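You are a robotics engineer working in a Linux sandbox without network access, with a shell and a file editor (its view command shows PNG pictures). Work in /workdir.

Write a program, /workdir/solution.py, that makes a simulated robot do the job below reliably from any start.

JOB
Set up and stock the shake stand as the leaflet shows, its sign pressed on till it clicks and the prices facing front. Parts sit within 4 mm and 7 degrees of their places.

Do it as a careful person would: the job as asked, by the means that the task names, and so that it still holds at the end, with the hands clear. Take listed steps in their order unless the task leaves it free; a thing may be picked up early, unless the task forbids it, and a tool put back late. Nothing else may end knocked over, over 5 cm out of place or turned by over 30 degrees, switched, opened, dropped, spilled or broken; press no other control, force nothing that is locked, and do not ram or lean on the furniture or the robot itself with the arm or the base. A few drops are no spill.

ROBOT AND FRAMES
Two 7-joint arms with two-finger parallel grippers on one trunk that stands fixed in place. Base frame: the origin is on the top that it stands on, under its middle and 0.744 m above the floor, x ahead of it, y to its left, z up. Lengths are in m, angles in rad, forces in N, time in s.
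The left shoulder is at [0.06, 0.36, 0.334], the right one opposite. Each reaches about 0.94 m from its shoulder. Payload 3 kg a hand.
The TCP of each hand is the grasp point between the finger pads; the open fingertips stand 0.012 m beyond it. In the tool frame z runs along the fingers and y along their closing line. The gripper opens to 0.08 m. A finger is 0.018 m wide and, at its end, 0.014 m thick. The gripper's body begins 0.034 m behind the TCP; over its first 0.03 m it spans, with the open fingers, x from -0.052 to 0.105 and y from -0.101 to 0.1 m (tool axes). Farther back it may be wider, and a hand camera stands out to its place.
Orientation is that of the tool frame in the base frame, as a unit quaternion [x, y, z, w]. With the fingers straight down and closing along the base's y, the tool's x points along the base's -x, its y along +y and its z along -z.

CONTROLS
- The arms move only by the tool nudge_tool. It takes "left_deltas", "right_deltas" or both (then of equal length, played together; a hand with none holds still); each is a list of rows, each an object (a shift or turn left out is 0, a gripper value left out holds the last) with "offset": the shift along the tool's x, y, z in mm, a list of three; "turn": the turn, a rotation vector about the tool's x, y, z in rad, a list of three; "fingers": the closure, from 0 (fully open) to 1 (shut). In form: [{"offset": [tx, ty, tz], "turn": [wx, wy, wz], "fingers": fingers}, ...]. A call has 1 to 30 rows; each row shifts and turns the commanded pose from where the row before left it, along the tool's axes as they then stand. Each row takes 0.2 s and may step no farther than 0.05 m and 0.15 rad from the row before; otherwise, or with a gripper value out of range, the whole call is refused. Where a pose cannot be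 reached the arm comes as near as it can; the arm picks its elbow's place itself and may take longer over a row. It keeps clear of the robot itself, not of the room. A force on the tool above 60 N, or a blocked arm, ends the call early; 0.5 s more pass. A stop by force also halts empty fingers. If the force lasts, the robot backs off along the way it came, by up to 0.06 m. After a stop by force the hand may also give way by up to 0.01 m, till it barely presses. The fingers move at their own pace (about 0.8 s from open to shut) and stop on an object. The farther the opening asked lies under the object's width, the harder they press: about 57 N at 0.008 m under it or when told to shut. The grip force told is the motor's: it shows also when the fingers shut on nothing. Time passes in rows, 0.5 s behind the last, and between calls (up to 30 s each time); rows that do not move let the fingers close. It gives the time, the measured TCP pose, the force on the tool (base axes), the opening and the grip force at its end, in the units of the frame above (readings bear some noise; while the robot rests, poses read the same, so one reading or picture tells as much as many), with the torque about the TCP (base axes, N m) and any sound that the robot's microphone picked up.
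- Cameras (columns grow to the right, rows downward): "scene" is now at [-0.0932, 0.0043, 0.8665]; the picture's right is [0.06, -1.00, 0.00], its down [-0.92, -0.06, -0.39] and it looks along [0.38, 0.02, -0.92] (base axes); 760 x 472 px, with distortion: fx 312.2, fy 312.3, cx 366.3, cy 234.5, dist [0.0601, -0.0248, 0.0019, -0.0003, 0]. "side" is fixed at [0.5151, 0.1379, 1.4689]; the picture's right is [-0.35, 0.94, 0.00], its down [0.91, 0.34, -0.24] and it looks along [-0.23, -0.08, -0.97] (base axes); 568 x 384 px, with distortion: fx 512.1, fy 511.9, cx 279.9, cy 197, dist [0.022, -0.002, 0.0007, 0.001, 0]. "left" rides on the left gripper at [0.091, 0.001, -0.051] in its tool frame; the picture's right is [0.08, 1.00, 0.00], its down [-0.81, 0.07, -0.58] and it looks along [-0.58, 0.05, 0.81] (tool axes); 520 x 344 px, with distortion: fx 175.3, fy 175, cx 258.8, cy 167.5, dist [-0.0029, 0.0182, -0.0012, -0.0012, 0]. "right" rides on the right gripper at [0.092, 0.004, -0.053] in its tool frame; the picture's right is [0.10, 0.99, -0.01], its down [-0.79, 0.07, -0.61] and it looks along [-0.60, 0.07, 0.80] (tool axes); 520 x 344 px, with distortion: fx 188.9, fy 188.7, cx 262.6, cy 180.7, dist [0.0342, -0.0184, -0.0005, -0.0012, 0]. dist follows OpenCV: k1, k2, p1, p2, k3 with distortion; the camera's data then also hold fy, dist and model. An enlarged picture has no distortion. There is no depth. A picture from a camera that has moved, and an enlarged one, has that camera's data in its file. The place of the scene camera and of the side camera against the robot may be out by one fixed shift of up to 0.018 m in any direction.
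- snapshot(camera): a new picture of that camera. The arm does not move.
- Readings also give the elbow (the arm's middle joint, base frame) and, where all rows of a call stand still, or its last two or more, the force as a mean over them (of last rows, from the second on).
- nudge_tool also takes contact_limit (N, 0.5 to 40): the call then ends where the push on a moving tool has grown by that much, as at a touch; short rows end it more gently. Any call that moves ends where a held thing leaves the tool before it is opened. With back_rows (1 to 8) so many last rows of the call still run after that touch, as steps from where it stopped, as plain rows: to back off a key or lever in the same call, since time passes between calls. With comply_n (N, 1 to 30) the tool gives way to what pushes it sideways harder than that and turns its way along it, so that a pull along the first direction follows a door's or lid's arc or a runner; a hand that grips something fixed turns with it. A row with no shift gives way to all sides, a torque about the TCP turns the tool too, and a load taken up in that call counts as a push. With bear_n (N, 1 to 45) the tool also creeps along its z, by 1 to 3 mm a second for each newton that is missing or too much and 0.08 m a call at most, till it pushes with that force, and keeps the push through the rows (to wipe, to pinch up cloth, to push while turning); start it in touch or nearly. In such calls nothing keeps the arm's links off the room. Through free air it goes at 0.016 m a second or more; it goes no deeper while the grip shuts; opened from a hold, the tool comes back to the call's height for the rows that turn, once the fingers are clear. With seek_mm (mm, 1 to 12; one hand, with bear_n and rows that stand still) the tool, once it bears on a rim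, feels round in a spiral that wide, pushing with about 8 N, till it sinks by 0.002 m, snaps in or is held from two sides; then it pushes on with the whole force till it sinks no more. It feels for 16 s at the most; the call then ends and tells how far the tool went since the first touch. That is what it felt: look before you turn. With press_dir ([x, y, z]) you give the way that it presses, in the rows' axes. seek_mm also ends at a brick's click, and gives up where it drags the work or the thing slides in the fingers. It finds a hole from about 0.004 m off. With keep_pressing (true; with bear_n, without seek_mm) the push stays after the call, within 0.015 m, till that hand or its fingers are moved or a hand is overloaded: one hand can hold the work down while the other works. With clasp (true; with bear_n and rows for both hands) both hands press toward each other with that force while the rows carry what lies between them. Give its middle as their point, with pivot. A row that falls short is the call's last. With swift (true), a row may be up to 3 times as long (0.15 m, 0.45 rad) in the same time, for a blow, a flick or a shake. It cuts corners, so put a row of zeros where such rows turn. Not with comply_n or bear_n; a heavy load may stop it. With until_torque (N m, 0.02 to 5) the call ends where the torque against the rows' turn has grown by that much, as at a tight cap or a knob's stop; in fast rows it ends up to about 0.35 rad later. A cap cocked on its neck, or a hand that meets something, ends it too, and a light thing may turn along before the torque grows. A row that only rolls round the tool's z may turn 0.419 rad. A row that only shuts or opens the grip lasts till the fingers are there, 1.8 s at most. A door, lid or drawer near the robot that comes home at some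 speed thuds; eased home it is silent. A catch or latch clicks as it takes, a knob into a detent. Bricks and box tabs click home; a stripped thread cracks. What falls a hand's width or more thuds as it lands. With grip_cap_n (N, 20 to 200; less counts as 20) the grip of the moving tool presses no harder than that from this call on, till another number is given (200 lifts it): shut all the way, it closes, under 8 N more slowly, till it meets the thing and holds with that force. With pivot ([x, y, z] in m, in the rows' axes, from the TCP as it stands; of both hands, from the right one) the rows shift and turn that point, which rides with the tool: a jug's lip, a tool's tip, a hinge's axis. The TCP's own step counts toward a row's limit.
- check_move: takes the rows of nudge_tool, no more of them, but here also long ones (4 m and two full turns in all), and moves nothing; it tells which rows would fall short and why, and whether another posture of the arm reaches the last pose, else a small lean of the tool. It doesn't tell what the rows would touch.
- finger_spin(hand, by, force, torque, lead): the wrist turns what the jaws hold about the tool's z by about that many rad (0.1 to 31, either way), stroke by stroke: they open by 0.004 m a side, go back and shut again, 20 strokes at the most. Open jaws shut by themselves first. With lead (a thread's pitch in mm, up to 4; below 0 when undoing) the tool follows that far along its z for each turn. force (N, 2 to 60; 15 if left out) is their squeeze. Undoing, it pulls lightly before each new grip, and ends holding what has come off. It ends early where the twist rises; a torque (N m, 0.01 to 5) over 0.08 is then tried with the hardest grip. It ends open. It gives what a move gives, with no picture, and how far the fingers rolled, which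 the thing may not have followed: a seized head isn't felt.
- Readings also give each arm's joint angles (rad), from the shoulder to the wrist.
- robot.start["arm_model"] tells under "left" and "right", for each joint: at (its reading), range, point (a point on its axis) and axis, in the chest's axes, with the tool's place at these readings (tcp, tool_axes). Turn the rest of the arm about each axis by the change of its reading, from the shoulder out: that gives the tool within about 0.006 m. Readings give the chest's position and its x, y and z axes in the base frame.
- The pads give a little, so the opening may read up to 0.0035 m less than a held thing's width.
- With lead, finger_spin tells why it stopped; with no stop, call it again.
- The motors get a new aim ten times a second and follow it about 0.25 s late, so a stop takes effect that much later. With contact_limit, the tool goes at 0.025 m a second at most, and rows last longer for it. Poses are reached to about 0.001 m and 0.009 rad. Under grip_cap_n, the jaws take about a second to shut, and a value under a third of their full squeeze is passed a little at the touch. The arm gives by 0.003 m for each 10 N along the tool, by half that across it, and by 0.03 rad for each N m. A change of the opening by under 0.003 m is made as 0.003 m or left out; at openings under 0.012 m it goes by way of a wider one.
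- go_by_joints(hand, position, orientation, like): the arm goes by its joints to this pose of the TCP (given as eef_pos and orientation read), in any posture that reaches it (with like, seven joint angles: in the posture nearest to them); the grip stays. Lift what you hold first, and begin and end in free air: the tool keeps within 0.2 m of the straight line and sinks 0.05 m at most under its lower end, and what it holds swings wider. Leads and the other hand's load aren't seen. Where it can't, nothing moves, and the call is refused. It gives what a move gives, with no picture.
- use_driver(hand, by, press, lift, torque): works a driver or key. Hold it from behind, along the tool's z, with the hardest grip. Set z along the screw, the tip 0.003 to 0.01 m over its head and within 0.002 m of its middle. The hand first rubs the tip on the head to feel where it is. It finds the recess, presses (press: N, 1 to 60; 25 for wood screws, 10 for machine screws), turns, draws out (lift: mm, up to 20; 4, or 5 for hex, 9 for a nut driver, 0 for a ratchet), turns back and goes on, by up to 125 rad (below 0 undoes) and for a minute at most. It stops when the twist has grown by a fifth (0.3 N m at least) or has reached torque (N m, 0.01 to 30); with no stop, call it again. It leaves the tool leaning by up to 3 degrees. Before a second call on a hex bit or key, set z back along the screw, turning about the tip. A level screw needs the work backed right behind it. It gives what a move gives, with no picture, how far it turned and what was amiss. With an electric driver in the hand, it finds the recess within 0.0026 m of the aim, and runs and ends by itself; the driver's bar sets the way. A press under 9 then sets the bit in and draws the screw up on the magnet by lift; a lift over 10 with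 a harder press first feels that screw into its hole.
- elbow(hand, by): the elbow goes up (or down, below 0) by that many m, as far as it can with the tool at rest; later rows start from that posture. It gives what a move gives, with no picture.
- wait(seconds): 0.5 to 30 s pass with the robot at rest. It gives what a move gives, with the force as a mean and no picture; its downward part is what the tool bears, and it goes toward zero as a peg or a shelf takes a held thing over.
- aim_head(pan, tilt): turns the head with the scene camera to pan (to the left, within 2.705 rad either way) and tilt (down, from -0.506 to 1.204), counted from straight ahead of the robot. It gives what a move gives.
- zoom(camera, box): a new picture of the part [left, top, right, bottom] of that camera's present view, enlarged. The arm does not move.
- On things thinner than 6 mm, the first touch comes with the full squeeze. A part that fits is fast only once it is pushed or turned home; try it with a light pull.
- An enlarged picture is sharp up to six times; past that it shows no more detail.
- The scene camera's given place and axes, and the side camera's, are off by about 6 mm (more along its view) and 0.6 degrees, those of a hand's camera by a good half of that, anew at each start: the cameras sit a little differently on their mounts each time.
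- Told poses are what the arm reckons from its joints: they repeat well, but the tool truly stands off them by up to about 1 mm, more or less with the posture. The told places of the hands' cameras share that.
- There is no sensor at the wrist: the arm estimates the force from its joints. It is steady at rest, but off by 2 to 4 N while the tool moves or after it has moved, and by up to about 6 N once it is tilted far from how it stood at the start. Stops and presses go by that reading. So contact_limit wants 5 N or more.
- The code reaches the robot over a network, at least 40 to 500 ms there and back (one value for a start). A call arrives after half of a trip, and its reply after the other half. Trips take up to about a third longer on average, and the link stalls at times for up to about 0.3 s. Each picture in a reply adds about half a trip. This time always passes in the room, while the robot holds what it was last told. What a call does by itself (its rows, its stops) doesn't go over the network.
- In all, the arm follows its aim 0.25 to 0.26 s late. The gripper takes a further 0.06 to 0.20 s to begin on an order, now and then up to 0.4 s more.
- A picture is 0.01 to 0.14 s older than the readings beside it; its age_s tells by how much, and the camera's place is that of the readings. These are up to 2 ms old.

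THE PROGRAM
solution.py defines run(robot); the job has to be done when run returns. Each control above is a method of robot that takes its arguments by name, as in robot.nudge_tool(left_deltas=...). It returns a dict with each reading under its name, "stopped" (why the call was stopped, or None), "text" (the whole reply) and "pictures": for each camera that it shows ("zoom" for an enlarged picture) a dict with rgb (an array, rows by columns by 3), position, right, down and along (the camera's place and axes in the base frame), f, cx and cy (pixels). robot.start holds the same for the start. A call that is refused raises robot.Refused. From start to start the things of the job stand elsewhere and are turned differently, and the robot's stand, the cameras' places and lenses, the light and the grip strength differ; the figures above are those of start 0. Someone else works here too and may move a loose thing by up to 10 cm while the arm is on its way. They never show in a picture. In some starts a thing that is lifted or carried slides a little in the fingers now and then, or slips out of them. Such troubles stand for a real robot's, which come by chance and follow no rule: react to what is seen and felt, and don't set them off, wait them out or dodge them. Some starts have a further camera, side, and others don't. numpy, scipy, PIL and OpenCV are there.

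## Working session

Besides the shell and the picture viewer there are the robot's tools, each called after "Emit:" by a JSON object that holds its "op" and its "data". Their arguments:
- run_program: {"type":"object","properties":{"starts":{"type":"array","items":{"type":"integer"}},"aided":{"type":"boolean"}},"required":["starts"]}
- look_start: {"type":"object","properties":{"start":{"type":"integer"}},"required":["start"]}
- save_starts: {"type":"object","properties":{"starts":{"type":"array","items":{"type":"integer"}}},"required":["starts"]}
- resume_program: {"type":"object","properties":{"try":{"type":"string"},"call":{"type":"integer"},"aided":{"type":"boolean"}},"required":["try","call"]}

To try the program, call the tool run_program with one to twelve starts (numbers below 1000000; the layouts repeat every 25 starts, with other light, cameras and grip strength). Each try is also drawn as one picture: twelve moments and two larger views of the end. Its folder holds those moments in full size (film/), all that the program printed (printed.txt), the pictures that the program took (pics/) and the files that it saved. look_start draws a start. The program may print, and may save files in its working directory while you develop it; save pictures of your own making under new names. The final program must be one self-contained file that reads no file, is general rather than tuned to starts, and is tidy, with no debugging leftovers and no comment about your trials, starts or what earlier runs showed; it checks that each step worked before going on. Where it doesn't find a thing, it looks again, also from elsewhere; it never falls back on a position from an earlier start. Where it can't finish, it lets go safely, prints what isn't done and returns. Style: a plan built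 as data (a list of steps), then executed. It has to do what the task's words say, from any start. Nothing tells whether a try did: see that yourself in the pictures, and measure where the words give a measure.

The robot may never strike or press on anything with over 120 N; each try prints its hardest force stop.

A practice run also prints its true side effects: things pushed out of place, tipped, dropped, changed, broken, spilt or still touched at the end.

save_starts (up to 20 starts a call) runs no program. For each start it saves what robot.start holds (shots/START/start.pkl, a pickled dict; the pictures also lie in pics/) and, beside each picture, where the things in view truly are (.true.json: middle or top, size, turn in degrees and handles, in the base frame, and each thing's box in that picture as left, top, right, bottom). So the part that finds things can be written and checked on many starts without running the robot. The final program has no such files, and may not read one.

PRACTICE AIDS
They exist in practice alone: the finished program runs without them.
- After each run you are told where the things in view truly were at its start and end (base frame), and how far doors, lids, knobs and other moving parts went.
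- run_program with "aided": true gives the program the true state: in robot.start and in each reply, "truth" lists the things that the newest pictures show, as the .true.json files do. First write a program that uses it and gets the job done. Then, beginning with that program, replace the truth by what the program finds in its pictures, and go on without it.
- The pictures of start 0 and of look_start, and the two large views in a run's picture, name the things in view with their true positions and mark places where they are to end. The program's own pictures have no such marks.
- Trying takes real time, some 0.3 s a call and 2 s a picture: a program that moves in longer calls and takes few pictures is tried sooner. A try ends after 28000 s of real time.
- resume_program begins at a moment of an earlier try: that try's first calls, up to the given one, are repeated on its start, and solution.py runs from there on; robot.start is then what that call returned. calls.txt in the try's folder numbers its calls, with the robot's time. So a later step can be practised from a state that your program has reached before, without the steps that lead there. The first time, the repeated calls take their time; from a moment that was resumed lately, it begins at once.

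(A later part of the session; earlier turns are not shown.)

```bash
cd /workdir && cat src/90_plan.py dev/hooks.py dev/sim.py dev/t19.py dev/t22.py mk; cat dev/layouts.py | head -60; ls dev runs
```

```text
# ---------------------------------------------------------------------------
# The job
# ---------------------------------------------------------------------------

TRIES = 5
WITHIN = 0.003, np.radians(5)
QUARTER_TURN = turn(z=np.pi / 2)


@dataclass(eq=False)
class Seat:
    """A part's place in the stand: on what, where (mm), how turned, the way out, and its cap in the drawing.

    The part is let go at the release pose, counted from its place.
    """
    name: str
    kind: str
    support: str
    place: tuple
    way_out: tuple
    drawn: tuple = None
    turn: np.ndarray = field(default_factory=shift)
    release: np.ndarray = field(default_factory=shift)


def stand_seats():
    """The parts' places, in the order of the leaflet."""
    sides = ("left", "middle", "right")
    seats = [Seat("back panel", "panel", "base", (0, PANEL_SLOT, FLOOR), ((0, 0, 38),)),
             Seat("sign", "sign", "panel", (0, 0, 150 - CLIP_DEPTH), ((0, 0, 16), (0, 0, 30), (0, -28, 70)))]
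    seats += [Seat(f"{side} divider", "divider", "base", (x, TRAY_MIDDLE, FLOOR),
                   ((0, 0, 38), (0, 0, 52), (0, -28, 92)), turn=QUARTER_TURN)
              for side, x in (("left", -30), ("right", 30))]
    seats += [Seat(f"{row} {sides[lane]} bottle", "bottle", "base", (x, y, FLOOR),
                   ((0, 0, 38), (0, -24, 82)), (row, lane))
              for row, y in ROWS.items() for lane, x in enumerate(LANES)]
    seats += [Seat(f"{sides[1 + out]} ticket", "ticket", "base", (LANES[1 + out], TICKET_SLOT, FLOOR),
                   ((0, 0, 13), (3.5 * out, 0, 15), (3.5 * out, 0, 24), (3.5 * out, -12, 64)), ("front", 1 + out),
                   release=shift(0.3 * MM * out, 0, (1 + 1.5 * abs(out)) * MM) @ turn(y=0.045 * out))
              for out in (0, -1, 1)]
    return seats


class Job:
    """The actions that the plan's steps name."""

    def __init__(self, robot):
        self.rig = Rig(robot)
        self.scene = Scene(self.rig)
        self.survey = Survey(self.scene)
        self.handler = Handler(self.scene)
        self.filled = {}

    def find_things(self):
        for hand in HANDS:
            self.rig.glide(hand, shift(-0.14, 0, 0.08) @ self.rig.pose(hand), speed=0.2)
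        survey = self.survey
        survey.seek("the leaflet", survey.find_leaflet)
        survey.seek("the base", survey.find_base)
        survey.calibrate()
        survey.read_leaflet()
        survey.seek("the rack", survey.find_rack)
        survey.seek("the bottles", survey.find_bottles)

    def read_tickets(self):
        self.survey.read_tickets()

    def spot_of(self, seat):
        return self.scene.spot(self.scene.the(seat.support), seat.place, seat.turn @ seat.release, seat.way_out)

    def fill(self, seat):
        """Brings a fitting part to a seat, and sees that it sits there."""
        scene, spot = self.scene, self.spot_of(seat)
        parts = [self.filled[seat]] if seat in self.filled else [
            part for part in scene.every(seat.kind)
            if part.flavour == self.survey.stock.get(seat.drawn) and part not in self.filled.values()]
        for _ in range(3):
            move = next_move(scene, parts, spot)
            self.handler.take(move)
            self.filled.pop(seat, None)
            self.handler.set_down(move.hand, move.spot)
            view = scene.picture(move.hand, scene.points(move.part))
            if move.spot is spot:
                self.filled[seat] = move.part
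                if self.sits(seat, [view]) or self.sits(seat, self.side_views(move.part)):
                    return
            else:
                scene.measure(move.part, [view], PLAY[seat.kind])
            parts = [move.part]
        raise Trouble(f"the {seat.name} does not sit in its place")

    def side_views(self, part):
        """Views of a part in the stand from its left and from its right."""
        scene = self.scene
        return [scene.look_at(scene.points(part), directions(azimuths, (45, 65), scene.the("base").pose), 0.27,
                              scene.solids([part])) for azimuths in ((-65, -35, 35, 65), (-115, -145, 145, 115))]

    def sits(self, seat, views):
        scene, part = self.scene, self.filled[seat]
        place = self.spot_of(seat).pose @ inverse(seat.release)
        middle = shift(z=part.shape.height / 2 * scene.scale * MM)
        return (scene.measure(part, views, PLAY[part.kind] + spread(z=1))
                and all(np.less(gap_between(place @ middle, part.pose @ middle), WITHIN)))

    def measure_panel(self):
        panel = self.scene.the("panel")
        views = self.side_views(panel)
        self.scene.measure(self.scene.the("base"), views, PLAY["base"])
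        if not self.scene.measure(panel, views, PLAY["panel"]):
            raise Missing("the panel is not in its slot")

    def clear_hands(self):
        for hand in HANDS:
            self.scene.travel(hand, PARKED)

    def recover(self, trouble):
        """Gets back to empty hands and a known table."""
        scene = self.scene
        if isinstance(trouble, Missing):
            self.survey.look_again()
        for hand, (part, grip) in list(scene.held.items()):
            if self.handler.holds(hand, grip):
                self.handler.set_down(hand, part.origin)
            else:
                del scene.held[hand]
                part.pose, part.spot = part.origin.pose, part.origin
                self.survey.look_again()


@dataclass
class Step:
    title: str
    action: object
    arguments: tuple = ()


def make_plan():
    panel, sign, *others = stand_seats()
    stock, tickets = others[:-len(LANES)], others[-len(LANES):]
    return [Step("find the parts and read the leaflet", Job.find_things),
            Step("stand the back panel in the base", Job.fill, (panel,)),
            Step("see how the panel stands", Job.measure_panel),
            Step("press the sign on till it clicks", Job.fill, (sign,)),
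            *[Step(f"put in the {seat.name}", Job.fill, (seat,)) for seat in stock],
            Step("read the price tickets", Job.read_tickets),
            *[Step(f"put in the {seat.name}, price to the front", Job.fill, (seat,)) for seat in tickets],
            Step("take the hands clear", Job.clear_hands)]


def carry_out(job, step):
    for tries_left in reversed(range(TRIES)):
        try:
            return step.action(job, *step.arguments)
        except Trouble as trouble:
            print(f"{step.title}: {trouble}")
            job.recover(trouble)
            if not tries_left:
                raise


def run(robot):
    job, plan = Job(robot), make_plan()
    for number, step in enumerate(plan):
        try:
            carry_out(job, step)
        except Trouble as trouble:
            print(f"Stopped, because {trouble}. Not done: {'; '.join(later.title for later in plan[number:])}.")
            return
    print("The stand is set up and stocked.")


import pickle,time,traceback
KIND={'stand base':'base','punched back panel':'panel','header sign':'sign','lane divider':'divider','price ticket':'ticket','shake bottle':'bottle','slotted block':'rack'}
TRUTHF=open('truth.txt','w');SWINGS=open('swings.txt','w');LOGF=open('log.txt','w');DEV={'n':0,'t':0,'truth':[],'t0':time.time()}
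def log(*a): print('[%d|%.0f|%.0f]'%(DEV.get('calls',0),DEV['t'],time.time()-DEV['t0']),*a,file=LOGF,flush=True)
def rnd(a,k=1): return np.round(np.asarray(a,float),k).tolist()
_call=Rig.call
def call(self,control,**k):
    DEV['calls']=DEV.get('calls',0)+1
    if control=='go_by_joints': q0=self.joints(k['hand'])
    try: r=_call(self,control,**k)
    except Trouble as e:
        log('   REFUSED',e,*((k['hand'],q0.tolist(),rnd(k['like'],3)) if control=='go_by_joints' else ()));raise
    if control=='go_by_joints':
        print(k['hand'],q0.tolist(),rnd(k['like'],3),round(r['t']-DEV['t'],1),file=SWINGS,flush=True)
        if np.abs(self.joints(k['hand'])-k['like']).max()>0.12: log('   ODD POSTURE',k['hand'],q0.tolist(),rnd(k['like'],3),self.joints(k['hand']).tolist())
    DEV['t']=r.get('t',DEV['t'])
    if control in('zoom','snapshot'):
        DEV['truth']=r.get('truth') or []
        for t in DEV['truth']:
            if 'size' in t:
                L=DEV.setdefault('seen',{}).setdefault(t['name'],[])
                if not any(np.linalg.norm(np.subtract(c,t['centre']))<0.004 for c in L): L.append(t['centre']);print(DEV['calls'],round(DEV['t']),t['name'],t['centre'],t['yaw'],t['tilt'],file=TRUTHF,flush=True)
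    if r.get('stopped') or r.get('heard'): log('   !',control,(r.get('stopped') or '')[:200].replace('the force on the tool changed by as much as was asked','touch').split('; the commanded')[0],r.get('heard'))
    return r
Rig.call=call
_picture=Scene.picture
def picture(self,camera,*a,**k):
    v=_picture(self,camera,*a,**k);DEV['n']+=1;v.n=DEV['n']
    d={k:x for k,x in v.__dict__.items() if k not in('image','covers')};d['covers']=[s.__dict__ for s in v.covers];self.solids()
    pickle.dump(dict(view=d,truth=DEV['truth'],scale=self.scale,table=self.table,things=[{k:x for k,x in t.__dict__.items() if k in('kind','pose','flavour')} for t in self.things],state={k:v for k,v in self.rig.readings.items() if k not in('pictures','arm_model','truth')}),open('p%03d.pkl'%v.n,'wb'))
    return v
Scene.picture=picture
def true_error(thing,scale):
    c=[t for t in DEV['truth'] if KIND.get(t['name'])==thing.kind and 'size' in t]
    if not c: return ''
    M=thing.pose@shift(z=thing.shape.height*scale*MM/2)
    t=min(c,key=lambda t:np.linalg.norm(t['centre']-M[:3,3]))
    return 'TRUE %s yaw %.1f tilt %s'%(rnd(apply(inverse(M),t['centre'])/MM),(t['yaw']-np.degrees(yaw_of(M))+45)%90-45,t['tilt'])
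_fit=fit
def fit(*a,**k):
    DEV['fit']=_fit(*a,**k);return DEV['fit']
_measure=Scene.measure
def measure(self,thing,views,*a,**k):
    self.solids();old=thing.pose;ok=_measure(self,thing,views,*a,**k);d=inverse(old)@DEV['fit'].pose
    log('  measure',thing.kind,[v.n for v in views],ok,'%.2f/%.2f'%(DEV['fit'].share,DEV['fit'].firmness),'moved',rnd(d[:3,3]/MM),rnd(np.degrees(rotation_vector(d))),true_error(thing,self.scale))
    return ok
Scene.measure=measure

def wrap(owner,name,before=None,after=None):
    f=getattr(owner,name) if isinstance(owner,type) else owner[name]
    def g(*a,**k):
        if before: log(name,*before(*a,**k))
        r=f(*a,**k)
        if after: log(name,'->',*after(r,*a,**k))
        return r
    setattr(owner,name,g) if isinstance(owner,type) else owner.__setitem__(name,g)
_print=print
def print(*a,**k):
    _print(*a,**k)
    if 'file' not in k: log('PRINT',*a)
def P(p): return rnd(p[:3,3]/MM,0),round(np.degrees(yaw_of(p)))
wrap(globals(),'carry_out',lambda j,s:['=====',s.title])
wrap(globals(),'hunt',None,lambda r,v,kind,*a:[kind,[('%.2f'%c,*P(p)[0][:2]) for c,p,s in r[:8]]])
wrap(globals(),'next_move',None,lambda m,sc,parts,spot:[m.hand,m.part.kind,m.part.flavour,'cost %.2f grip %.2f'%(m.cost,m.grip.cost),'direct' if m.spot is spot else ('VIA',P(m.spot.pose))])
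wrap(Survey,'fit_base',None,lambda f,s,v,*a:[v.n,'%.2f'%f.share,P(f.pose),'%.3f'%f.scale])
wrap(Survey,'stocked_share',None,lambda r,*a:['%.2f'%r])
wrap(Survey,'calibrate',None,lambda r,s:[s.scene.scale,s.scene.table,{h:(rnd(m[:3,3]/MM),rnd(rotation_vector(m)*1000)) for h,m in s.scene.mounts.items()}])
wrap(Survey,'read_leaflet',None,lambda r,s:['%.2f'%DEV['fit'].share,rnd(np.exp(s.lane_colours),0),list(s.stock.values())])
wrap(Survey,'name_flavours',None,lambda r,s,parts,c,f:[(p.flavour,P(p.pose),rnd(x,2)) for p,x in zip(parts,c)])
wrap(Handler,'lower',None,lambda r,s,h,tool,way,b:[r,'left',rnd((s.rig.pose(h)-tool)[:3,3]@s.scene.the('base').pose[:3,:3]/MM),'open',s.rig.opening(h),'F',s.rig.readings[h+'_contact_force']])
wrap(Handler,'take',None,lambda r,s,m:[s.rig.opening(m.hand),'%.4f'%m.grip.width,s.rig.readings[m.hand+'_grip_force']])
wrap(Handler,'measure_hold',lambda s,h:['HOLD'])
_run=run
def run(robot):
    try: _run(robot)
    except Exception: log('CRASH',traceback.format_exc())
exec(open('/workdir/dev/ld.py').read());exec(open('/workdir/dev/layouts.py').read().split('def things_of')[0])
def job_of(l,k=0):
    f=Fake(k);f.snapshot=lambda camera:f.start
    job=Job(f);sc=job.scene;sc.scale=s=l['s'];sc.table=l['z'];sc.unexplored=[]
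    for h in HANDS: job.rig.readings[h+'_joint angles']=PARKED
    L=l['leaflet'];ls=L['size'][0]/0.42;LP=shift(*L['centre'][:2],l['z'])@turn(z=np.radians(L['yaw']))
    back=apply(LP,ls*grid([-0.21,0.21],[0.105],[0]))[:,0].max()
    sc.furniture=[box((back/MM,2000),EVERYWHERE,EVERYWHERE),SHAPES['leaflet'].solids[0].placed(LP,ls).grown(5*MM)]
    rack=Thing('rack',l['rack']);sc.things=[Thing('base',l['base']),rack]
    for kind,x,y,a in RACK_SLOTS:
        sp=sc.spot(rack,(x,y,RACK_FLOOR),turn(z=np.radians(a)),OUT_OF_RACK);sc.things.append(Thing(kind,sp.pose,sp))
    rng=np.random.default_rng(k)
    for t,fl,fv in zip(sc.every('ticket'),l['flips'],rng.permutation(3)):
        t.flavour=fv
        if not fl: t.spot=replace(t.spot,offset=t.spot.offset@HALF_TURN);t.pose=t.spot.pose
    sc.things+=[Thing('bottle',p,Spot(p),flavour=i%3) for i,p in enumerate(l['bottles'])]
    job.survey.stock={(r,i):i for r in ROWS for i in range(3)}
    return job
def dry(job,kinds=None):
    sc=job.scene;out=[]
    for seat in stand_seats():
        spot=job.spot_of(seat);parts=[p for p in sc.every(seat.kind) if p.flavour==job.survey.stock.get(seat.drawn) and p not in job.filled.values()]
        if not parts: sc.things.append(Thing(seat.kind,spot.pose,spot));job.filled[seat]=sc.things[-1];continue
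        txt=''
        try:
            while kinds is None or seat.kind in kinds:
                m=next_move(sc,parts,spot);parts=[m.part];txt+='%s%.1f'%(m.hand[0].upper(),m.cost)
                m.part.pose,m.part.spot=m.spot.pose,m.spot
                if m.spot is spot: break
        except NoWay: txt+='XXX'
        parts[0].pose,parts[0].spot=spot.pose@inverse(seat.release),spot;job.filled[seat]=parts[0]
        if txt: out.append(seat.kind[0]+':'+txt)
    return out
def P(p): return rnd(p[:2,3]/MM,0),round(np.degrees(yaw_of(p)))
exec(open('/workdir/dev/sim.py').read())
for k in map(int,sys.argv[1:]):
    l=layout(k);t=time.time();print(k,'%.2f'%l['s'],P(l['base']),P(l['rack']),rnd(l['leaflet']['centre'][:2],2),*dry(job_of(l,k)),'%.0fs'%(time.time()-t),flush=True)
exec(open('/workdir/dev/ld.py').read())
# print measure on ticket faces, in all saved views
R=[]
for run in sorted(glob.glob('runs/022_*')):
    for f in sorted(glob.glob(run+'/p*.pkl')):
        v=ldv(run,int(f[-7:-4]));s=v.d['scale']
        for t in v.d['truth']:
            if t['name']!='price ticket' or 'size' not in t or t['tilt']: continue
            Pz=shift(*t['centre'])@turn(z=np.radians(t['yaw']))@shift(z=-.021*s);e=apply(inverse(Pz),v.eye);side=np.sign(e[1])
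            res=v.focal[0]/np.linalg.norm(e)/1000;c=abs(unit(e)[1])
            pts=apply(Pz@shift(y=2*MM*side),s*MM*grid(np.linspace(-18,18,37),[0],np.linspace(15,37,12)))
            sh=v.shows(pts,[x for q in v.things if q.kind!='ticket' for x in q.solids(s)])
            if res<1.2 or c<0.3 or sh.mean()<0.95 or len(v.things)<5: continue
            L=np.log(cv2.GaussianBlur(v.colours(pts.reshape(37,12,3)),(3,3),0).mean(axis=2)+8)
            R.append((side,round(res,1),round(c,1),round(float(np.abs(L[2:]-L[:-2]).mean()),3)))
for sd in(-1,1): print(sd,sorted([r[1:][::-1] for r in R if r[0]==sd])[::2].__repr__().replace('np.float64',''))
#!/bin/sh
cd /workdir && cat src/*.py dev/hooks.py "$@" > solution.py && python -m py_compile solution.py && rm -rf __pycache__
def layout(k):
    t={}
    for j in(k,k+25,k+50,k+75):
        for n,v in truth(j).items():
            for a in v:
                L=t.setdefault(n,[])
                if not any(np.hypot(*np.subtract(a['centre'],b['centre'])[:2])<0.01 for b in L): L.append(a)
    b=t['base'][0];s=b['size'][0]/0.2;z=b['foot_top_z'][0]
    P=lambda a,zz=z:shift(*a['centre'][:2],zz)@turn(z=np.radians(a['yaw']))
    rack=P(t['sign'][0])@HALF_TURN@shift(y=-4.5*s*MM)
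    L=t.get('leaflet',[dict(centre=[0.62,-0.2,0.13],size=[0.42,0.2,0.27],yaw=-90)])[0]
    flips=[abs((a['yaw']-t['sign'][0]['yaw']+180)%360-180)>90 for a in sorted(t['ticket'],key=lambda a:apply(inverse(rack),a['centre'])[0])]
    return dict(s=s,z=z,base=P(b),rack=rack,bottles=[P(a) for a in t['bottle']],leaflet=L,flips=flips)
def things_of(l):
    s=l['s'];at=lambda T,x,y,z:T@shift(x*s*MM,y*s*MM,z*s*MM)
    B,R=l['base'],l['rack'];Q=turn(z=np.pi/2)
    jobs=[(Thing('panel',at(R,0,55,6)@turn(x=0.05)),at(B,0,PANEL_SLOT,FLOOR)),(Thing('sign',at(R,0,4.5,6)),at(B,0,PANEL_SLOT,FLOOR+138))]
    jobs+=[(Thing('divider',at(R,135*k,0,6)@Q),at(B,30*k,TRAY_MIDDLE,FLOOR)@Q) for k in(-1,1)]
    spots=[at(B,x,y,FLOOR) for y in ROWS.values() for x in LANES]
    jobs+=[(Thing('bottle',p),g) for p,g in zip(l['bottles'],spots)]
    jobs+=[(Thing('ticket',at(R,75*(k-1),-55,6)@(np.eye(4) if l['flips'][k] else HALF_TURN)),at(B,LANES[lane],TICKET_SLOT,FLOOR+4)) for k,lane in((2,1),(0,2),(1,0))]
    L=l['leaflet']
    fixed=[Solid(shift(*L['centre'])@turn(z=np.radians(L['yaw']))@turn(x=-np.arctan2(L['size'][1],L['size'][2]))@shift(y=0.077),np.array([L['size'][0]/2,0.08,np.hypot(*L['size'][1:])/2])),box((-500,1000),(-1500,1500),(-100,l['z']*1000)),box((L['centre'][0]*1000+115,1500),(-1500,1500),(-100,2000)),box((-500,1000),(L['centre'][1]*1000+990,1500),(0,250))]
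    return [Thing('base',B),Thing('rack',R)],jobs,fixed
dev:
a1.py
a2.py
col1.py
e1.py
e10.py
e2.py
e3.py
e4.py
e5.py
e6.py
e7.py
e8.py
e9.py
ed.py
ev.py
fitbase.py
gaps.py
hooks.py
layouts.py
ld.py
lib0.py
lib1.py
off.py
sim.py
study.py
t1.py
t10.py
t11.py
t12.py
t13.py
t14.py
t15.py
t16.py
t17.py
t18.py
t19.py
t2.py
t20.py
t21.py
t22.py
t3.py
t4.py
t5.py
t6.py
t7.py
t8.py
t9.py
tools.py

runs:
002_start0
003_start0
004_start0
006_start0
007_start5
008_start5
009_start5
010_start5
011_start5
012_start5
013_start5
014_start5
015_start5
016_start5
017_start5
018_start1
018_start2
018_start3
018_start6
019_start0
019_start10
019_start11
019_start2
019_start27
019_start28
019_start30
019_start31
019_start4
019_start7
019_start8
019_start9
020_start100
021_start101
021_start102
021_start103
021_start104
021_start105
021_start106
021_start107
021_start108
021_start109
021_start110
021_start111
022_start1
022_start105
022_start106
022_start3
023_start105
024_start105
```

View /workdir/start0/pics/000_scene.png

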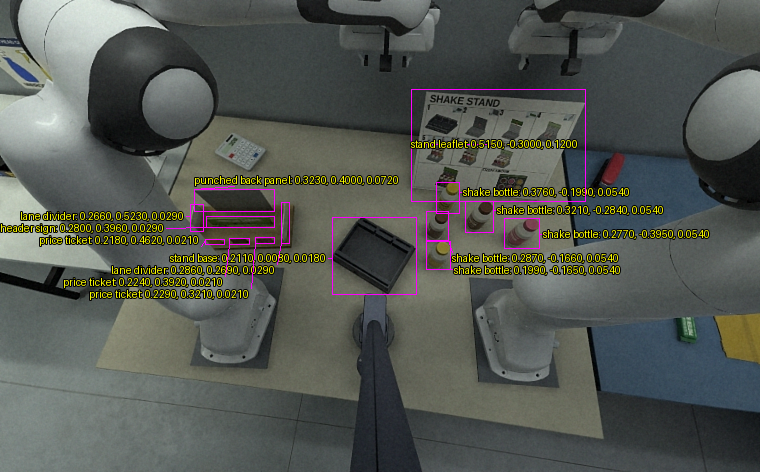

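```bash
cd /workdir && ls runs/022_start105 | head -20; ls v | head -50; cat runs/022_start105/log.txt | cut -c1-200 | head -150
```

```text
calls.txt
film
film.png
log.txt
p001.pkl
p002.pkl
p003.pkl
p004.pkl
p005.pkl
p006.pkl
p007.pkl
p008.pkl
p009.pkl
p010.pkl
p011.pkl
p012.pkl
p013.pkl
p014.pkl
p015.pkl
p016.pkl
a.png
b.png
cal16.pkl
fit5.pkl
s1.txt
s2.txt
[2|0|1] carry_out ===== find the parts and read the leaflet
[20|32|35] hunt -> leaflet [('0.39', 264.0, -203.0), ('0.38', 330.0, -117.0), ('0.36', 455.0, -222.0)]
[35|61|62] hunt -> leaflet [('0.60', 630.0, -562.0), ('0.36', 383.0, -362.0), ('0.34', 426.0, -249.0)]
[35|61|70] hunt -> rack [('0.69', 462.0, 118.0), ('0.49', 458.0, 142.0)]
[35|61|73] hunt -> bottle [('0.65', 293.0, -435.0), ('0.64', 422.0, -383.0), ('0.59', 348.0, -508.0), ('0.54', 248.0, -360.0), ('0.47', 374.0, -651.0), ('0.42', 177.0, -615.0), ('0.25', 416.0, 76.0), 
[35|61|77] hunt -> base [('0.84', 391.0, -182.0), ('0.41', 473.0, 152.0)]
[40|95|95] fit_base -> 9 0.68 ([382.0, -184.0, -5.0], -74) 0.929
[40|95|95] fit_base -> 9 1.00 ([389.0, -180.0, -5.0], 106) 0.913
[43|100|99] fit_base -> 10 0.99 ([387.0, -179.0, -5.0], 105) 0.919
[46|108|104] fit_base -> 11 1.00 ([397.0, -176.0, -5.0], 106) 0.903
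[51|115|109] fit_base -> 12 0.95 ([394.0, -174.0, -5.0], 106) 0.900
[55|124|116] fit_base -> 13 0.84 ([400.0, -180.0, -5.0], 106) 0.923
[58|129|119] fit_base -> 14 0.99 ([399.0, -181.0, -5.0], 105) 0.923
[65|145|129] fit_base -> 15 0.90 ([391.0, -182.0, -5.0], 105) 0.953
[69|152|133] fit_base -> 16 0.95 ([399.0, -174.0, -5.0], 105) 0.958
[74|161|139] fit_base -> 17 0.99 ([395.0, -180.0, -5.0], 105) 0.941
[78|172|146] fit_base -> 18 0.99 ([393.0, -173.0, -5.0], 105) 0.940
[81|178|150] fit_base -> 19 0.97 ([394.0, -176.0, -5.0], 105) 0.934
[81|178|151] calibrate -> 0.9235528842052452 -0.0020103483300519817 {'left': ([4.2, -1.0, 2.5], [0.7, -1.0, -5.1]), 'right': ([4.8, -0.4, -7.2], [-3.8, -1.3, -1.2])}
[84|186|156]    ODD POSTURE right [-1.18, -0.298, -0.016, 2.1, -0.003, 1.299, 0.002] [-0.663, 0.069, 0.064, 2.203, 0.061, 0.799, -0.635] [-0.799, 0.072, 0.201, 2.201, 0.049, 0.799, -0.628]
[86|190|158] read_leaflet -> 0.97 [[41.0, 29.0, 21.0], [81.0, 40.0, 43.0], [85.0, 72.0, 20.0]] [0, 1, 2, 0, 1, 2]
[86|190|165] hunt -> rack [('0.71', 459.0, 123.0), ('0.65', 458.0, 131.0)]
[93|210|178]   measure rack [21, 22] True 0.75/0.79 moved [-3.9, 2.1, 0.0] [0.0, 0.0, -0.7] TRUE [-0.0, -0.3, -0.3] yaw -0.2 tilt 0
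[93|210|179] stocked_share -> 0.93
[93|210|181] stocked_share -> 0.67
[93|210|182] stocked_share -> 0.93
[93|210|182]   measure rack [21, 22] True 0.87/0.83 moved [-0.0, -0.0, 0.0] [0.0, 0.0, 0.0] TRUE [-0.0, -0.3, -0.3] yaw -0.2 tilt 0
[93|210|182]   measure panel [21, 22] True 0.92/0.84 moved [0.1, -0.0, 0.3] [3.4, 0.0, 0.0] TRUE [0.1, -0.1, 0.0] yaw -0.3 tilt 3
[93|210|183]   measure sign [21, 22] True 0.94/0.85 moved [0.3, -3.0, -0.1] [-3.3, -0.0, 0.0] TRUE [-0.8, 1.4, -0.1] yaw -0.3 tilt 0
[93|210|183]   measure divider [21, 22] True 0.97/0.96 moved [-0.2, 0.8, -0.1] [0.6, -0.0, 0.1] TRUE [0.0, -0.5, -0.2] yaw -0.3 tilt 0
[93|210|183]   measure divider [21, 22] True 0.94/0.92 moved [0.0, -0.0, -0.1] [0.1, -0.0, 0.1] TRUE [-0.5, 0.1, -0.2] yaw -0.3 tilt 0
[93|210|183]   measure ticket [21, 22] True 0.95/0.93 moved [0.2, 0.3, -0.2] [1.0, 0.0, -0.2] TRUE [0.0, -0.7, 0.3] yaw -0.1 tilt 0
[93|210|183]   measure ticket [21, 22] True 0.90/0.89 moved [0.1, -0.1, -0.1] [-0.2, -0.0, -0.4] TRUE [0.2, -0.7, 0.1] yaw 0.2 tilt 0
[93|210|183]   measure ticket [21, 22] True 0.95/0.94 moved [0.1, -0.9, -0.2] [-0.8, -0.0, -0.0] TRUE [0.1, -0.1, 0.3] yaw -0.2 tilt 0
[93|210|190] hunt -> bottle [('0.65', 293.0, -429.0), ('0.63', 422.0, -376.0), ('0.59', 349.0, -504.0), ('0.54', 248.0, -355.0), ('0.47', 376.0, -653.0), ('0.43', 177.0, -611.0), ('0.21', 464.0, 511.0
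[93|210|193] name_flavours -> (2, ([421.0, -384.0, -2.0], 0), [0.49, 0.39, -0.31]) (1, ([293.0, -434.0, -2.0], 0), [0.48, 0.0, 0.23]) (1, ([348.0, -507.0, -2.0], 0), [0.5, -0.04, 0.23]) (0, ([248.0, -
[93|210|193] carry_out ===== stand the back panel in the base
[93|210|194] next_move -> left panel None cost 0.29 grip 0.00 direct
[95|221|200]    ODD POSTURE right [0.574, 0.236, 0.387, 1.667, -0.089, 1.257, 1.747] [-0.313, -0.032, 0.194, 1.884, -0.044, 1.278, 0.874] [-0.021, -0.03, -0.093, 1.881, -0.054, 1.281, 0.885]
[100|233|206]   measure panel [23] True 0.94/0.94 moved [-0.5, -0.2, 0.3] [-0.1, -0.0, -0.0] TRUE [0.7, -0.0, -0.3] yaw -0.3 tilt 3
[105|243|214] take -> 0.0029 0.0028 62.8
[110|249|223]   measure panel [24] True 0.99/0.97 moved [-0.4, -0.3, -0.0] [-0.1, 0.1, 0.0] TRUE [0.8, -0.1, -0.5] yaw 0.4 tilt 0
[111|249|224]   measure base [25] True 0.94/0.91 moved [-0.1, -0.3, 0.0] [0.0, 0.0, 0.0] TRUE [-0.1, 1.5, -0.2] yaw 0.4 tilt 0
[113|255|231] lower -> True left [0.7, 0.0, 0.9] open 0.0029 F [1.8, 0.5, -0.6]
[116|259|234]   measure panel [26] True 0.96/0.96 moved [0.6, 0.1, 0.6] [-1.7, -0.0, -0.1] TRUE [0.4, 0.5, -1.1] yaw 0.4 tilt 2
[116|259|234] carry_out ===== see how the panel stands
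[124|277|246]   measure base [27, 28] True 0.98/0.97 moved [-0.1, 0.4, 0.0] [0.0, 0.0, -0.0] TRUE [-0.0, 1.1, -0.2] yaw 0.4 tilt 0
[124|277|246]   measure panel [27, 28] True 0.99/0.98 moved [-0.2, -0.3, -0.4] [-0.0, 0.0, 0.0] TRUE [0.7, 0.4, -0.7] yaw 0.5 tilt 2
[124|277|246] carry_out ===== press the sign on till it clicks
[124|277|247] next_move -> left sign None cost 0.29 grip 0.00 direct
[131|291|255]   measure sign [29] True 0.80/0.80 moved [-1.0, -0.1, 0.5] [-0.4, 0.0, 0.0] TRUE [0.2, 1.3, -0.6] yaw -0.3 tilt 0
[136|302|263] take -> 0.0037 0.0037 62.0
[140|308|270]   measure sign [30] True 0.99/0.95 moved [0.4, 0.1, -0.4] [-0.1, 0.0, -0.1] TRUE [0.4, -1.0, 0.7] yaw -0.3 tilt 2
[141|308|271]   measure base [31] True 0.97/0.96 moved [0.2, -0.4, 0.0] [0.0, 0.0, 0.0] TRUE [-0.2, 1.5, -0.2] yaw 0.4 tilt 0
[143|316|278] lower -> True left [-0.2, 0.4, 1.9] open 0.0037 F [2.4, 0.1, 5.9]
[144|318|280]    ! nudge_tool  snap
[147|323|285]   measure sign [32] True 0.77/0.69 moved [-1.7, -1.1, -0.2] [0.1, -0.0, 0.2] TRUE [0.4, -3.2, 1.4] yaw 0.2 tilt 0
[147|323|285] carry_out ===== put in the left divider
[147|323|286] next_move -> left divider None cost 0.68 grip 0.05 direct
[152|332|292]   measure divider [33] True 0.98/0.91 moved [0.2, -0.0, 0.1] [0.0, -0.0, -0.2] TRUE [-3.8, 0.2, -0.3] yaw -0.1 tilt 0
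[157|342|300] take -> 0.0027 0.0028 62.7
[162|349|311]   measure divider [34] True 1.00/1.00 moved [4.2, 0.5, 0.5] [0.0, 0.1, 0.0] TRUE [0.2, 0.1, -0.3] yaw 0.3 tilt 0
[162|349|311] measure_hold HOLD
[166|356|321]   measure divider [36] True 0.95/0.87 moved [-0.7, -0.3, -0.3] [-0.0, 0.1, 0.1] TRUE [0.9, 0.4, 0.1] yaw 0.3 tilt 0
[166|356|321]   measure divider [35, 36] True 0.98/0.92 moved [0.3, 0.4, 0.2] [0.0, 0.0, 0.1] TRUE [0.6, -0.0, -0.2] yaw 0.3 tilt 0
[170|362|330]   measure base [37] True 0.91/0.90 moved [-0.1, 0.3, 0.0] [0.0, 0.0, -0.0] TRUE [-0.1, 1.2, -0.2] yaw 0.4 tilt 0
[172|369|339] lower -> True left [-0.3, -0.2, 0.2] open 0.0027 F [2.4, 0.4, 1.8]
[175|374|343]   measure divider [38] True 1.00/1.00 moved [-0.4, 0.0, 0.1] [0.3, 0.0, -0.3] TRUE [0.7, -0.1, -0.1] yaw -0.3 tilt 0
[175|374|343] carry_out ===== put in the right divider
[175|374|344] next_move -> left divider None cost 0.67 grip 0.05 direct
[182|384|349]   measure divider [39] True 0.93/0.94 moved [-0.1, -1.0, 0.0] [-0.4, 0.0, -0.3] TRUE [-3.0, 0.5, -0.3] yaw -0.0 tilt 0
[187|394|358] take -> 0.0027 0.0028 63.1
[193|401|368]   measure divider [40] True 0.97/0.95 moved [3.5, 0.3, 0.3] [0.0, 0.2, 0.0] TRUE [-0.0, 0.3, -0.5] yaw 0.2 tilt 0
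[193|401|368] measure_hold HOLD
[196|409|384]    ODD POSTURE right [-0.955, -0.229, 0.899, 1.278, 0.091, 1.559, -0.559] [-0.876, -0.191, 1.908, 0.46, 0.256, 1.815, -1.153] [-0.756, -0.194, 1.763, 0.497, 0.281, 1.798, -1.164]
[199|418|392]    REFUSED go_by_joints was refused: it found no way there; nothing moved right [0.279, 0.426, 1.068, 2.049, -0.192, 2.246, 1.07] [1.087, 0.8, 0.447, 1.834, -0.967, 2.153, 0.51]
[201|420|394]    REFUSED go_by_joints was refused: it found no way there; nothing moved right [0.703, 0.6, 0.731, 1.941, -0.569, 2.19, 0.777] [1.087, 0.8, 0.447, 1.834, -0.967, 2.153, 0.51]
[203|422|397]    REFUSED go_by_joints was refused: it found no way there; nothing moved right [0.888, 0.7, 0.593, 1.888, -0.766, 2.171, 0.646] [1.087, 0.8, 0.447, 1.834, -0.967, 2.153, 0.51]
[205|423|399]    REFUSED go_by_joints was refused: it found no way there; nothing moved right [1.007, 0.742, 0.497, 1.864, -0.857, 2.152, 0.569] [1.087, 0.8, 0.447, 1.834, -0.967, 2.153, 0.51]
[205|423|399] PRINT put in the right divider: go_by_joints was refused: it found no way there; nothing moved
[215|452|444]   measure divider [42] True 0.91/0.94 moved [-0.1, -0.0, -0.3] [0.0, -0.0, -0.0] TRUE [-0.3, -0.1, -0.4] yaw -0.2 tilt 0
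[216|452|444]   measure rack [43] True 0.97/0.95 moved [0.3, -3.2, 0.0] [0.0, 0.0, 0.0] TRUE [-0.4, -0.3, -0.3] yaw -0.3 tilt 0
[218|457|451] lower -> True left [0.3, -0.0, 0.2] open 0.0027 F [0.7, -1.9, -0.1]
[220|461|454] next_move -> left divider None cost 0.67 grip 0.05 direct
[223|464|456]   measure divider [44] True 0.96/0.98 moved [0.3, 0.3, -0.0] [0.1, -0.0, -0.3] TRUE [-0.5, -0.4, -0.2] yaw 0.2 tilt 0
[228|474|464] take -> 0.0027 0.0028 63.4
[233|481|473]   measure divider [45] True 0.99/0.99 moved [1.0, 0.7, 0.1] [-0.0, 0.1, 0.1] TRUE [-0.8, 0.3, 0.8] yaw 0.4 tilt 0
[234|481|474]   measure base [46] True 0.87/0.77 moved [0.1, -0.1, 0.0] [0.0, 0.0, -0.0] TRUE [-0.2, 1.2, -0.2] yaw 0.4 tilt 0
[236|488|483] lower -> True left [-0.4, 0.5, 0.4] open 0.0027 F [0.8, -0.7, 1.7]
[239|493|487]   measure divider [47] True 0.98/0.86 moved [-0.4, 0.3, 0.3] [-0.0, -0.0, 0.1] TRUE [0.0, 0.2, -0.4] yaw 0.4 tilt 1
[239|493|487] carry_out ===== put in the back left bottle
[239|493|493] next_move -> right bottle 0 cost 1.09 grip 0.20 direct
[245|513|504]   measure bottle [48] True 0.98/0.97 moved [0.2, 1.4, 0.6] [0.0, 0.0, 0.0] TRUE [0.0, -0.1, 0.0] yaw -13.0 tilt 0
[250|522|510] take -> 0.0321 0.0314 62.9
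[255|529|519]   measure bottle [49] True 1.00/1.00 moved [-2.3, -0.3, 0.5] [-0.0, -0.2, -0.0] TRUE [1.5, 0.1, 0.1] yaw -39.5 tilt 0
[256|529|520]   measure base [50] True 0.92/0.85 moved [0.0, -0.2, 0.0] [0.0, 0.0, 0.1] TRUE [-0.2, 1.4, -0.2] yaw 0.4 tilt 0
[258|536|527] lower -> True left [0.1, -0.1, -0.2] open 0.0321 F [-0.8, 0.1, -1.8]
[261|540|531]   measure bottle [51] True 1.00/1.00 moved [-0.4, -0.4, 1.1] [0.0, 0.0, 0.0] TRUE [1.3, 2.2, -1.6] yaw 20.4 tilt 0
[261|540|531] carry_out ===== put in the back middle bottle
[261|540|534] next_move -> right bottle 1 cost 1.59 grip 0.79 direct
[265|549|539]   measure bottle [52] True 1.00/1.00 moved [1.9, 0.3, 0.6] [0.0, 0.0, 0.0] TRUE [-2.5, -0.4, -0.8] yaw 24.0 tilt 0
[270|559|547] take -> 0.0316 0.0314 62.8
[275|566|556]   measure bottle [53] True 0.97/0.96 moved [1.3, -0.3, -0.9] [0.1, 0.3, 0.0] TRUE [1.5, 0.2, 0.2] yaw 25.3 tilt 0
[276|566|557]   measure base [54] True 1.00/1.00 moved [0.2, 0.3, 0.0] [0.0, 0.0, -0.0] TRUE [-0.5, 1.1, -0.2] yaw 0.4 tilt 0
[278|575|567] lower -> True left [-0.6, -0.2, -0.3] open 0.0316 F [-0.2, -0.5, -2.3]
[281|580|571]   measure bottle [55] True 1.00/1.00 moved [-0.4, -0.5, 1.7] [0.0, 0.0, 0.0] TRUE [-1.3, 2.7, -2.3] yaw -34.6 tilt 0
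[281|580|571] carry_out ===== put in the back right bottle
[281|580|576] next_move -> right bottle 2 cost 1.00 grip 0.20 direct
[285|591|583]   measure bottle [56] True 0.96/0.94 moved [0.6, 1.3, 0.7] [0.0, 0.0, 0.0] TRUE [-0.4, 0.3, -0.4] yaw 5.0 tilt 0
[290|602|590] take -> 0.033 0.0314 63.4
[295|609|597]   measure bottle [57] True 1.00/1.00 moved [-0.8, -0.1, 0.3] [0.1, 0.2, 0.0] TRUE [1.2, 0.5, -0.6] yaw 35.5 tilt 0
[296|609|598]   measure base [58] True 0.90/0.85 moved [-0.0, -0.1, 0.0] [0.0, 0.0, 0.0] TRUE [-0.5, 1.1, -0.2] yaw 0.4 tilt 0
[298|617|605] lower -> True left [-0.3, 0.1, 0.4] open 0.0329 F [-0.1, -2.3, -1.2]
[301|622|608]   measure bottle [59] True 1.00/1.00 moved [-0.8, -0.9, 1.7] [0.0, 0.0, 0.0] TRUE [-0.4, 2.1, -2.3] yaw -24.6 tilt 0
[301|622|608] carry_out ===== put in the front left bottle
[301|622|614] next_move -> left bottle 0 cost 1.33 grip 0.44 direct
[309|648|630]   measure bottle [60] True 0.92/0.91 moved [0.0, 0.9, 0.4] [0.0, 0.0, 0.0] TRUE [0.1, -0.2, 0.0] yaw 3.0 tilt 0
[314|658|637] take -> 0.031 0.0314 63.1
[320|665|647]   measure bottle [61] True 1.00/1.00 moved [2.0, 0.2, 0.4] [-0.1, 0.4, -0.0] TRUE [-1.4, -0.6, -0.3] yaw 1.3 tilt 0
[321|665|648]   measure base [62] True 0.79/0.75 moved [-0.5, -0.0, 0.0] [0.0, 0.0, -0.0] TRUE [0.0, 1.1, -0.2] yaw 0.4 tilt 0
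[323|672|655] lower -> True left [-0.5, 0.5, 0.5] open 0.031 F [1.3, -1.1, -0.8]
[326|676|659]   measure bottle [63] True 0.96/0.95 moved [-0.4, -3.6, 1.2] [0.0, 0.0, 0.0] TRUE [-0.3, 3.6, -1.8] yaw 1.4 tilt 0
[335|695|672]   measure bottle [64, 65] True 0.99/0.99 moved [-0.1, 2.7, -1.0] [0.0, 0.0, 0.0] TRUE [-0.2, 0.9, -0.8] yaw 1.4 tilt 0
[335|695|672] carry_out ===== put in the front middle bottle
[335|695|678] next_move -> right bottle 1 cost 0.84 grip 0.44 direct
[338|710|686]   measure bottle [66] True 1.00/1.00 moved [1.3, 0.5, 0.6] [0.0, 0.0, 0.0] TRUE [-1.3, -0.4, -0.7] yaw 5.0 tilt 0
[343|720|694] take -> 0.0307 0.0314 62.0
[348|727|703]   measure bottle [67] True 0.97/0.94 moved [3.2, -0.1, -0.1] [-0.0, 0.5, 0.0] TRUE [-0.9, 0.1, -0.4] yaw 4.4 tilt 0
[348|727|703] measure_hold HOLD
[355|738|717]   measure bottle [69] True 1.00/1.00 moved [-0.4, 0.3, 0.0] [-0.0, -0.7, -0.0] TRUE [0.1, -0.4, -0.4] yaw 4.4 tilt 0
[355|738|717]   measure bottle [68, 69] True 0.88/0.81 moved [-0.0, -0.1, -0.1] [-0.0, -0.0, -0.0] TRUE [0.1, -0.3, -0.3] yaw 4.4 tilt 0
[361|750|731]   measure base [70] True 0.97/0.96 moved [0.5, 0.1, 0.0] [0.0, 0.0, -0.0] TRUE [-0.4, 1.1, -0.2] yaw 0.4 tilt 0
[363|759|741] lower -> True left [-0.1, -0.0, 0.9] open 0.0307 F [-0.5, -0.6, -4.5]
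[366|764|745]   measure bottle [71] True 1.00/1.00 moved [0.4, -2.6, 1.6] [0.0, 0.0, 0.0] TRUE [-1.0, 2.5, -2.2] yaw 35.4 tilt 0
[373|775|755]   measure bottle [72, 73] True 0.99/0.99 moved [-1.2, 1.2, -0.8] [0.0, 0.0, 0.0] TRUE [0.3, 1.3, -1.3] yaw 35.4 tilt 0
[373|775|755] carry_out ===== put in the front right bottle
[373|775|756] next_move -> right bottle 2 cost 0.36 grip 0.00 direct
[376|780|759]   measure bottle [74] True 0.98/0.97 moved [0.8, 0.2, 1.1] [0.0, 0.0, 0.0] TRUE [-1.1, 1.1, -1.0] yaw 19.0 tilt 0
[381|790|767] take -> 0.0334 0.0314 62.9
[386|797|775]   measure bottle [75] True 0.98/0.96 moved [0.6, 0.2, -0.7] [0.1, 0.2, -0.0] TRUE [-0.3, 0.1, -0.1] yaw -40.6 tilt 0
[387|797|776]   measure base [76] True 0.89/0.86 moved [-0.4, -0.2, 0.0] [0.0, 0.0, 0.0] TRUE [-0.0, 1.3, -0.2] yaw 0.4 tilt 0
[389|805|782] lower -> True left [0.1, 0.1, 0.2] open 0.0334 F [-0.2, -0.6, -1.2]
[392|810|786]   measure bottle [77] True 1.00/1.00 moved [0.1, -1.4, 2.1] [0.0, 0.0, 0.0] TRUE [0.6, 2.3, -2.6] yaw 19.4 tilt 0
[392|810|786] carry_out ===== read the price tickets
[399|825|797]   measure ticket [78, 79] True 0.98/0.97 moved [-0.5, -1.0, -0.0] [-2.0, -0.0, -0.1] TRUE [0.1, -0.4, 0.3] yaw -0.0 tilt 0
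[399|825|797]   measure ticket [78, 79] True 1.00/1.00 moved [-0.2, -0.3, -0.0] [-0.4, -0.0, 0.3] TRUE [-0.1, -0.5, 0.2] yaw -0.1 tilt 0
[399|825|797]   measure ticket [78, 79] True 1.00/1.00 moved [-0.4, 0.2, 0.1] [-0.4, -0.0, 0.0] TRUE [0.1, -0.4, 0.2] yaw -0.3 tilt 0
[399|825|797] name_flavours -> (2, ([384.0, 173.0, 3.0], 110), [4.39, 4.09, 2.74]) (0, ([408.0, 108.0, 3.0], 110), [3.72, 3.22, 2.81]) (1, ([432.0, 43.0, 3.0], 110), [4.27, 3.49, 3.74])
[399|825|797] carry_out ===== put in the middle ticket, price to the front
[399|825|798] next_move -> right ticket 1 cost 1.79 grip 0.79 direct
```

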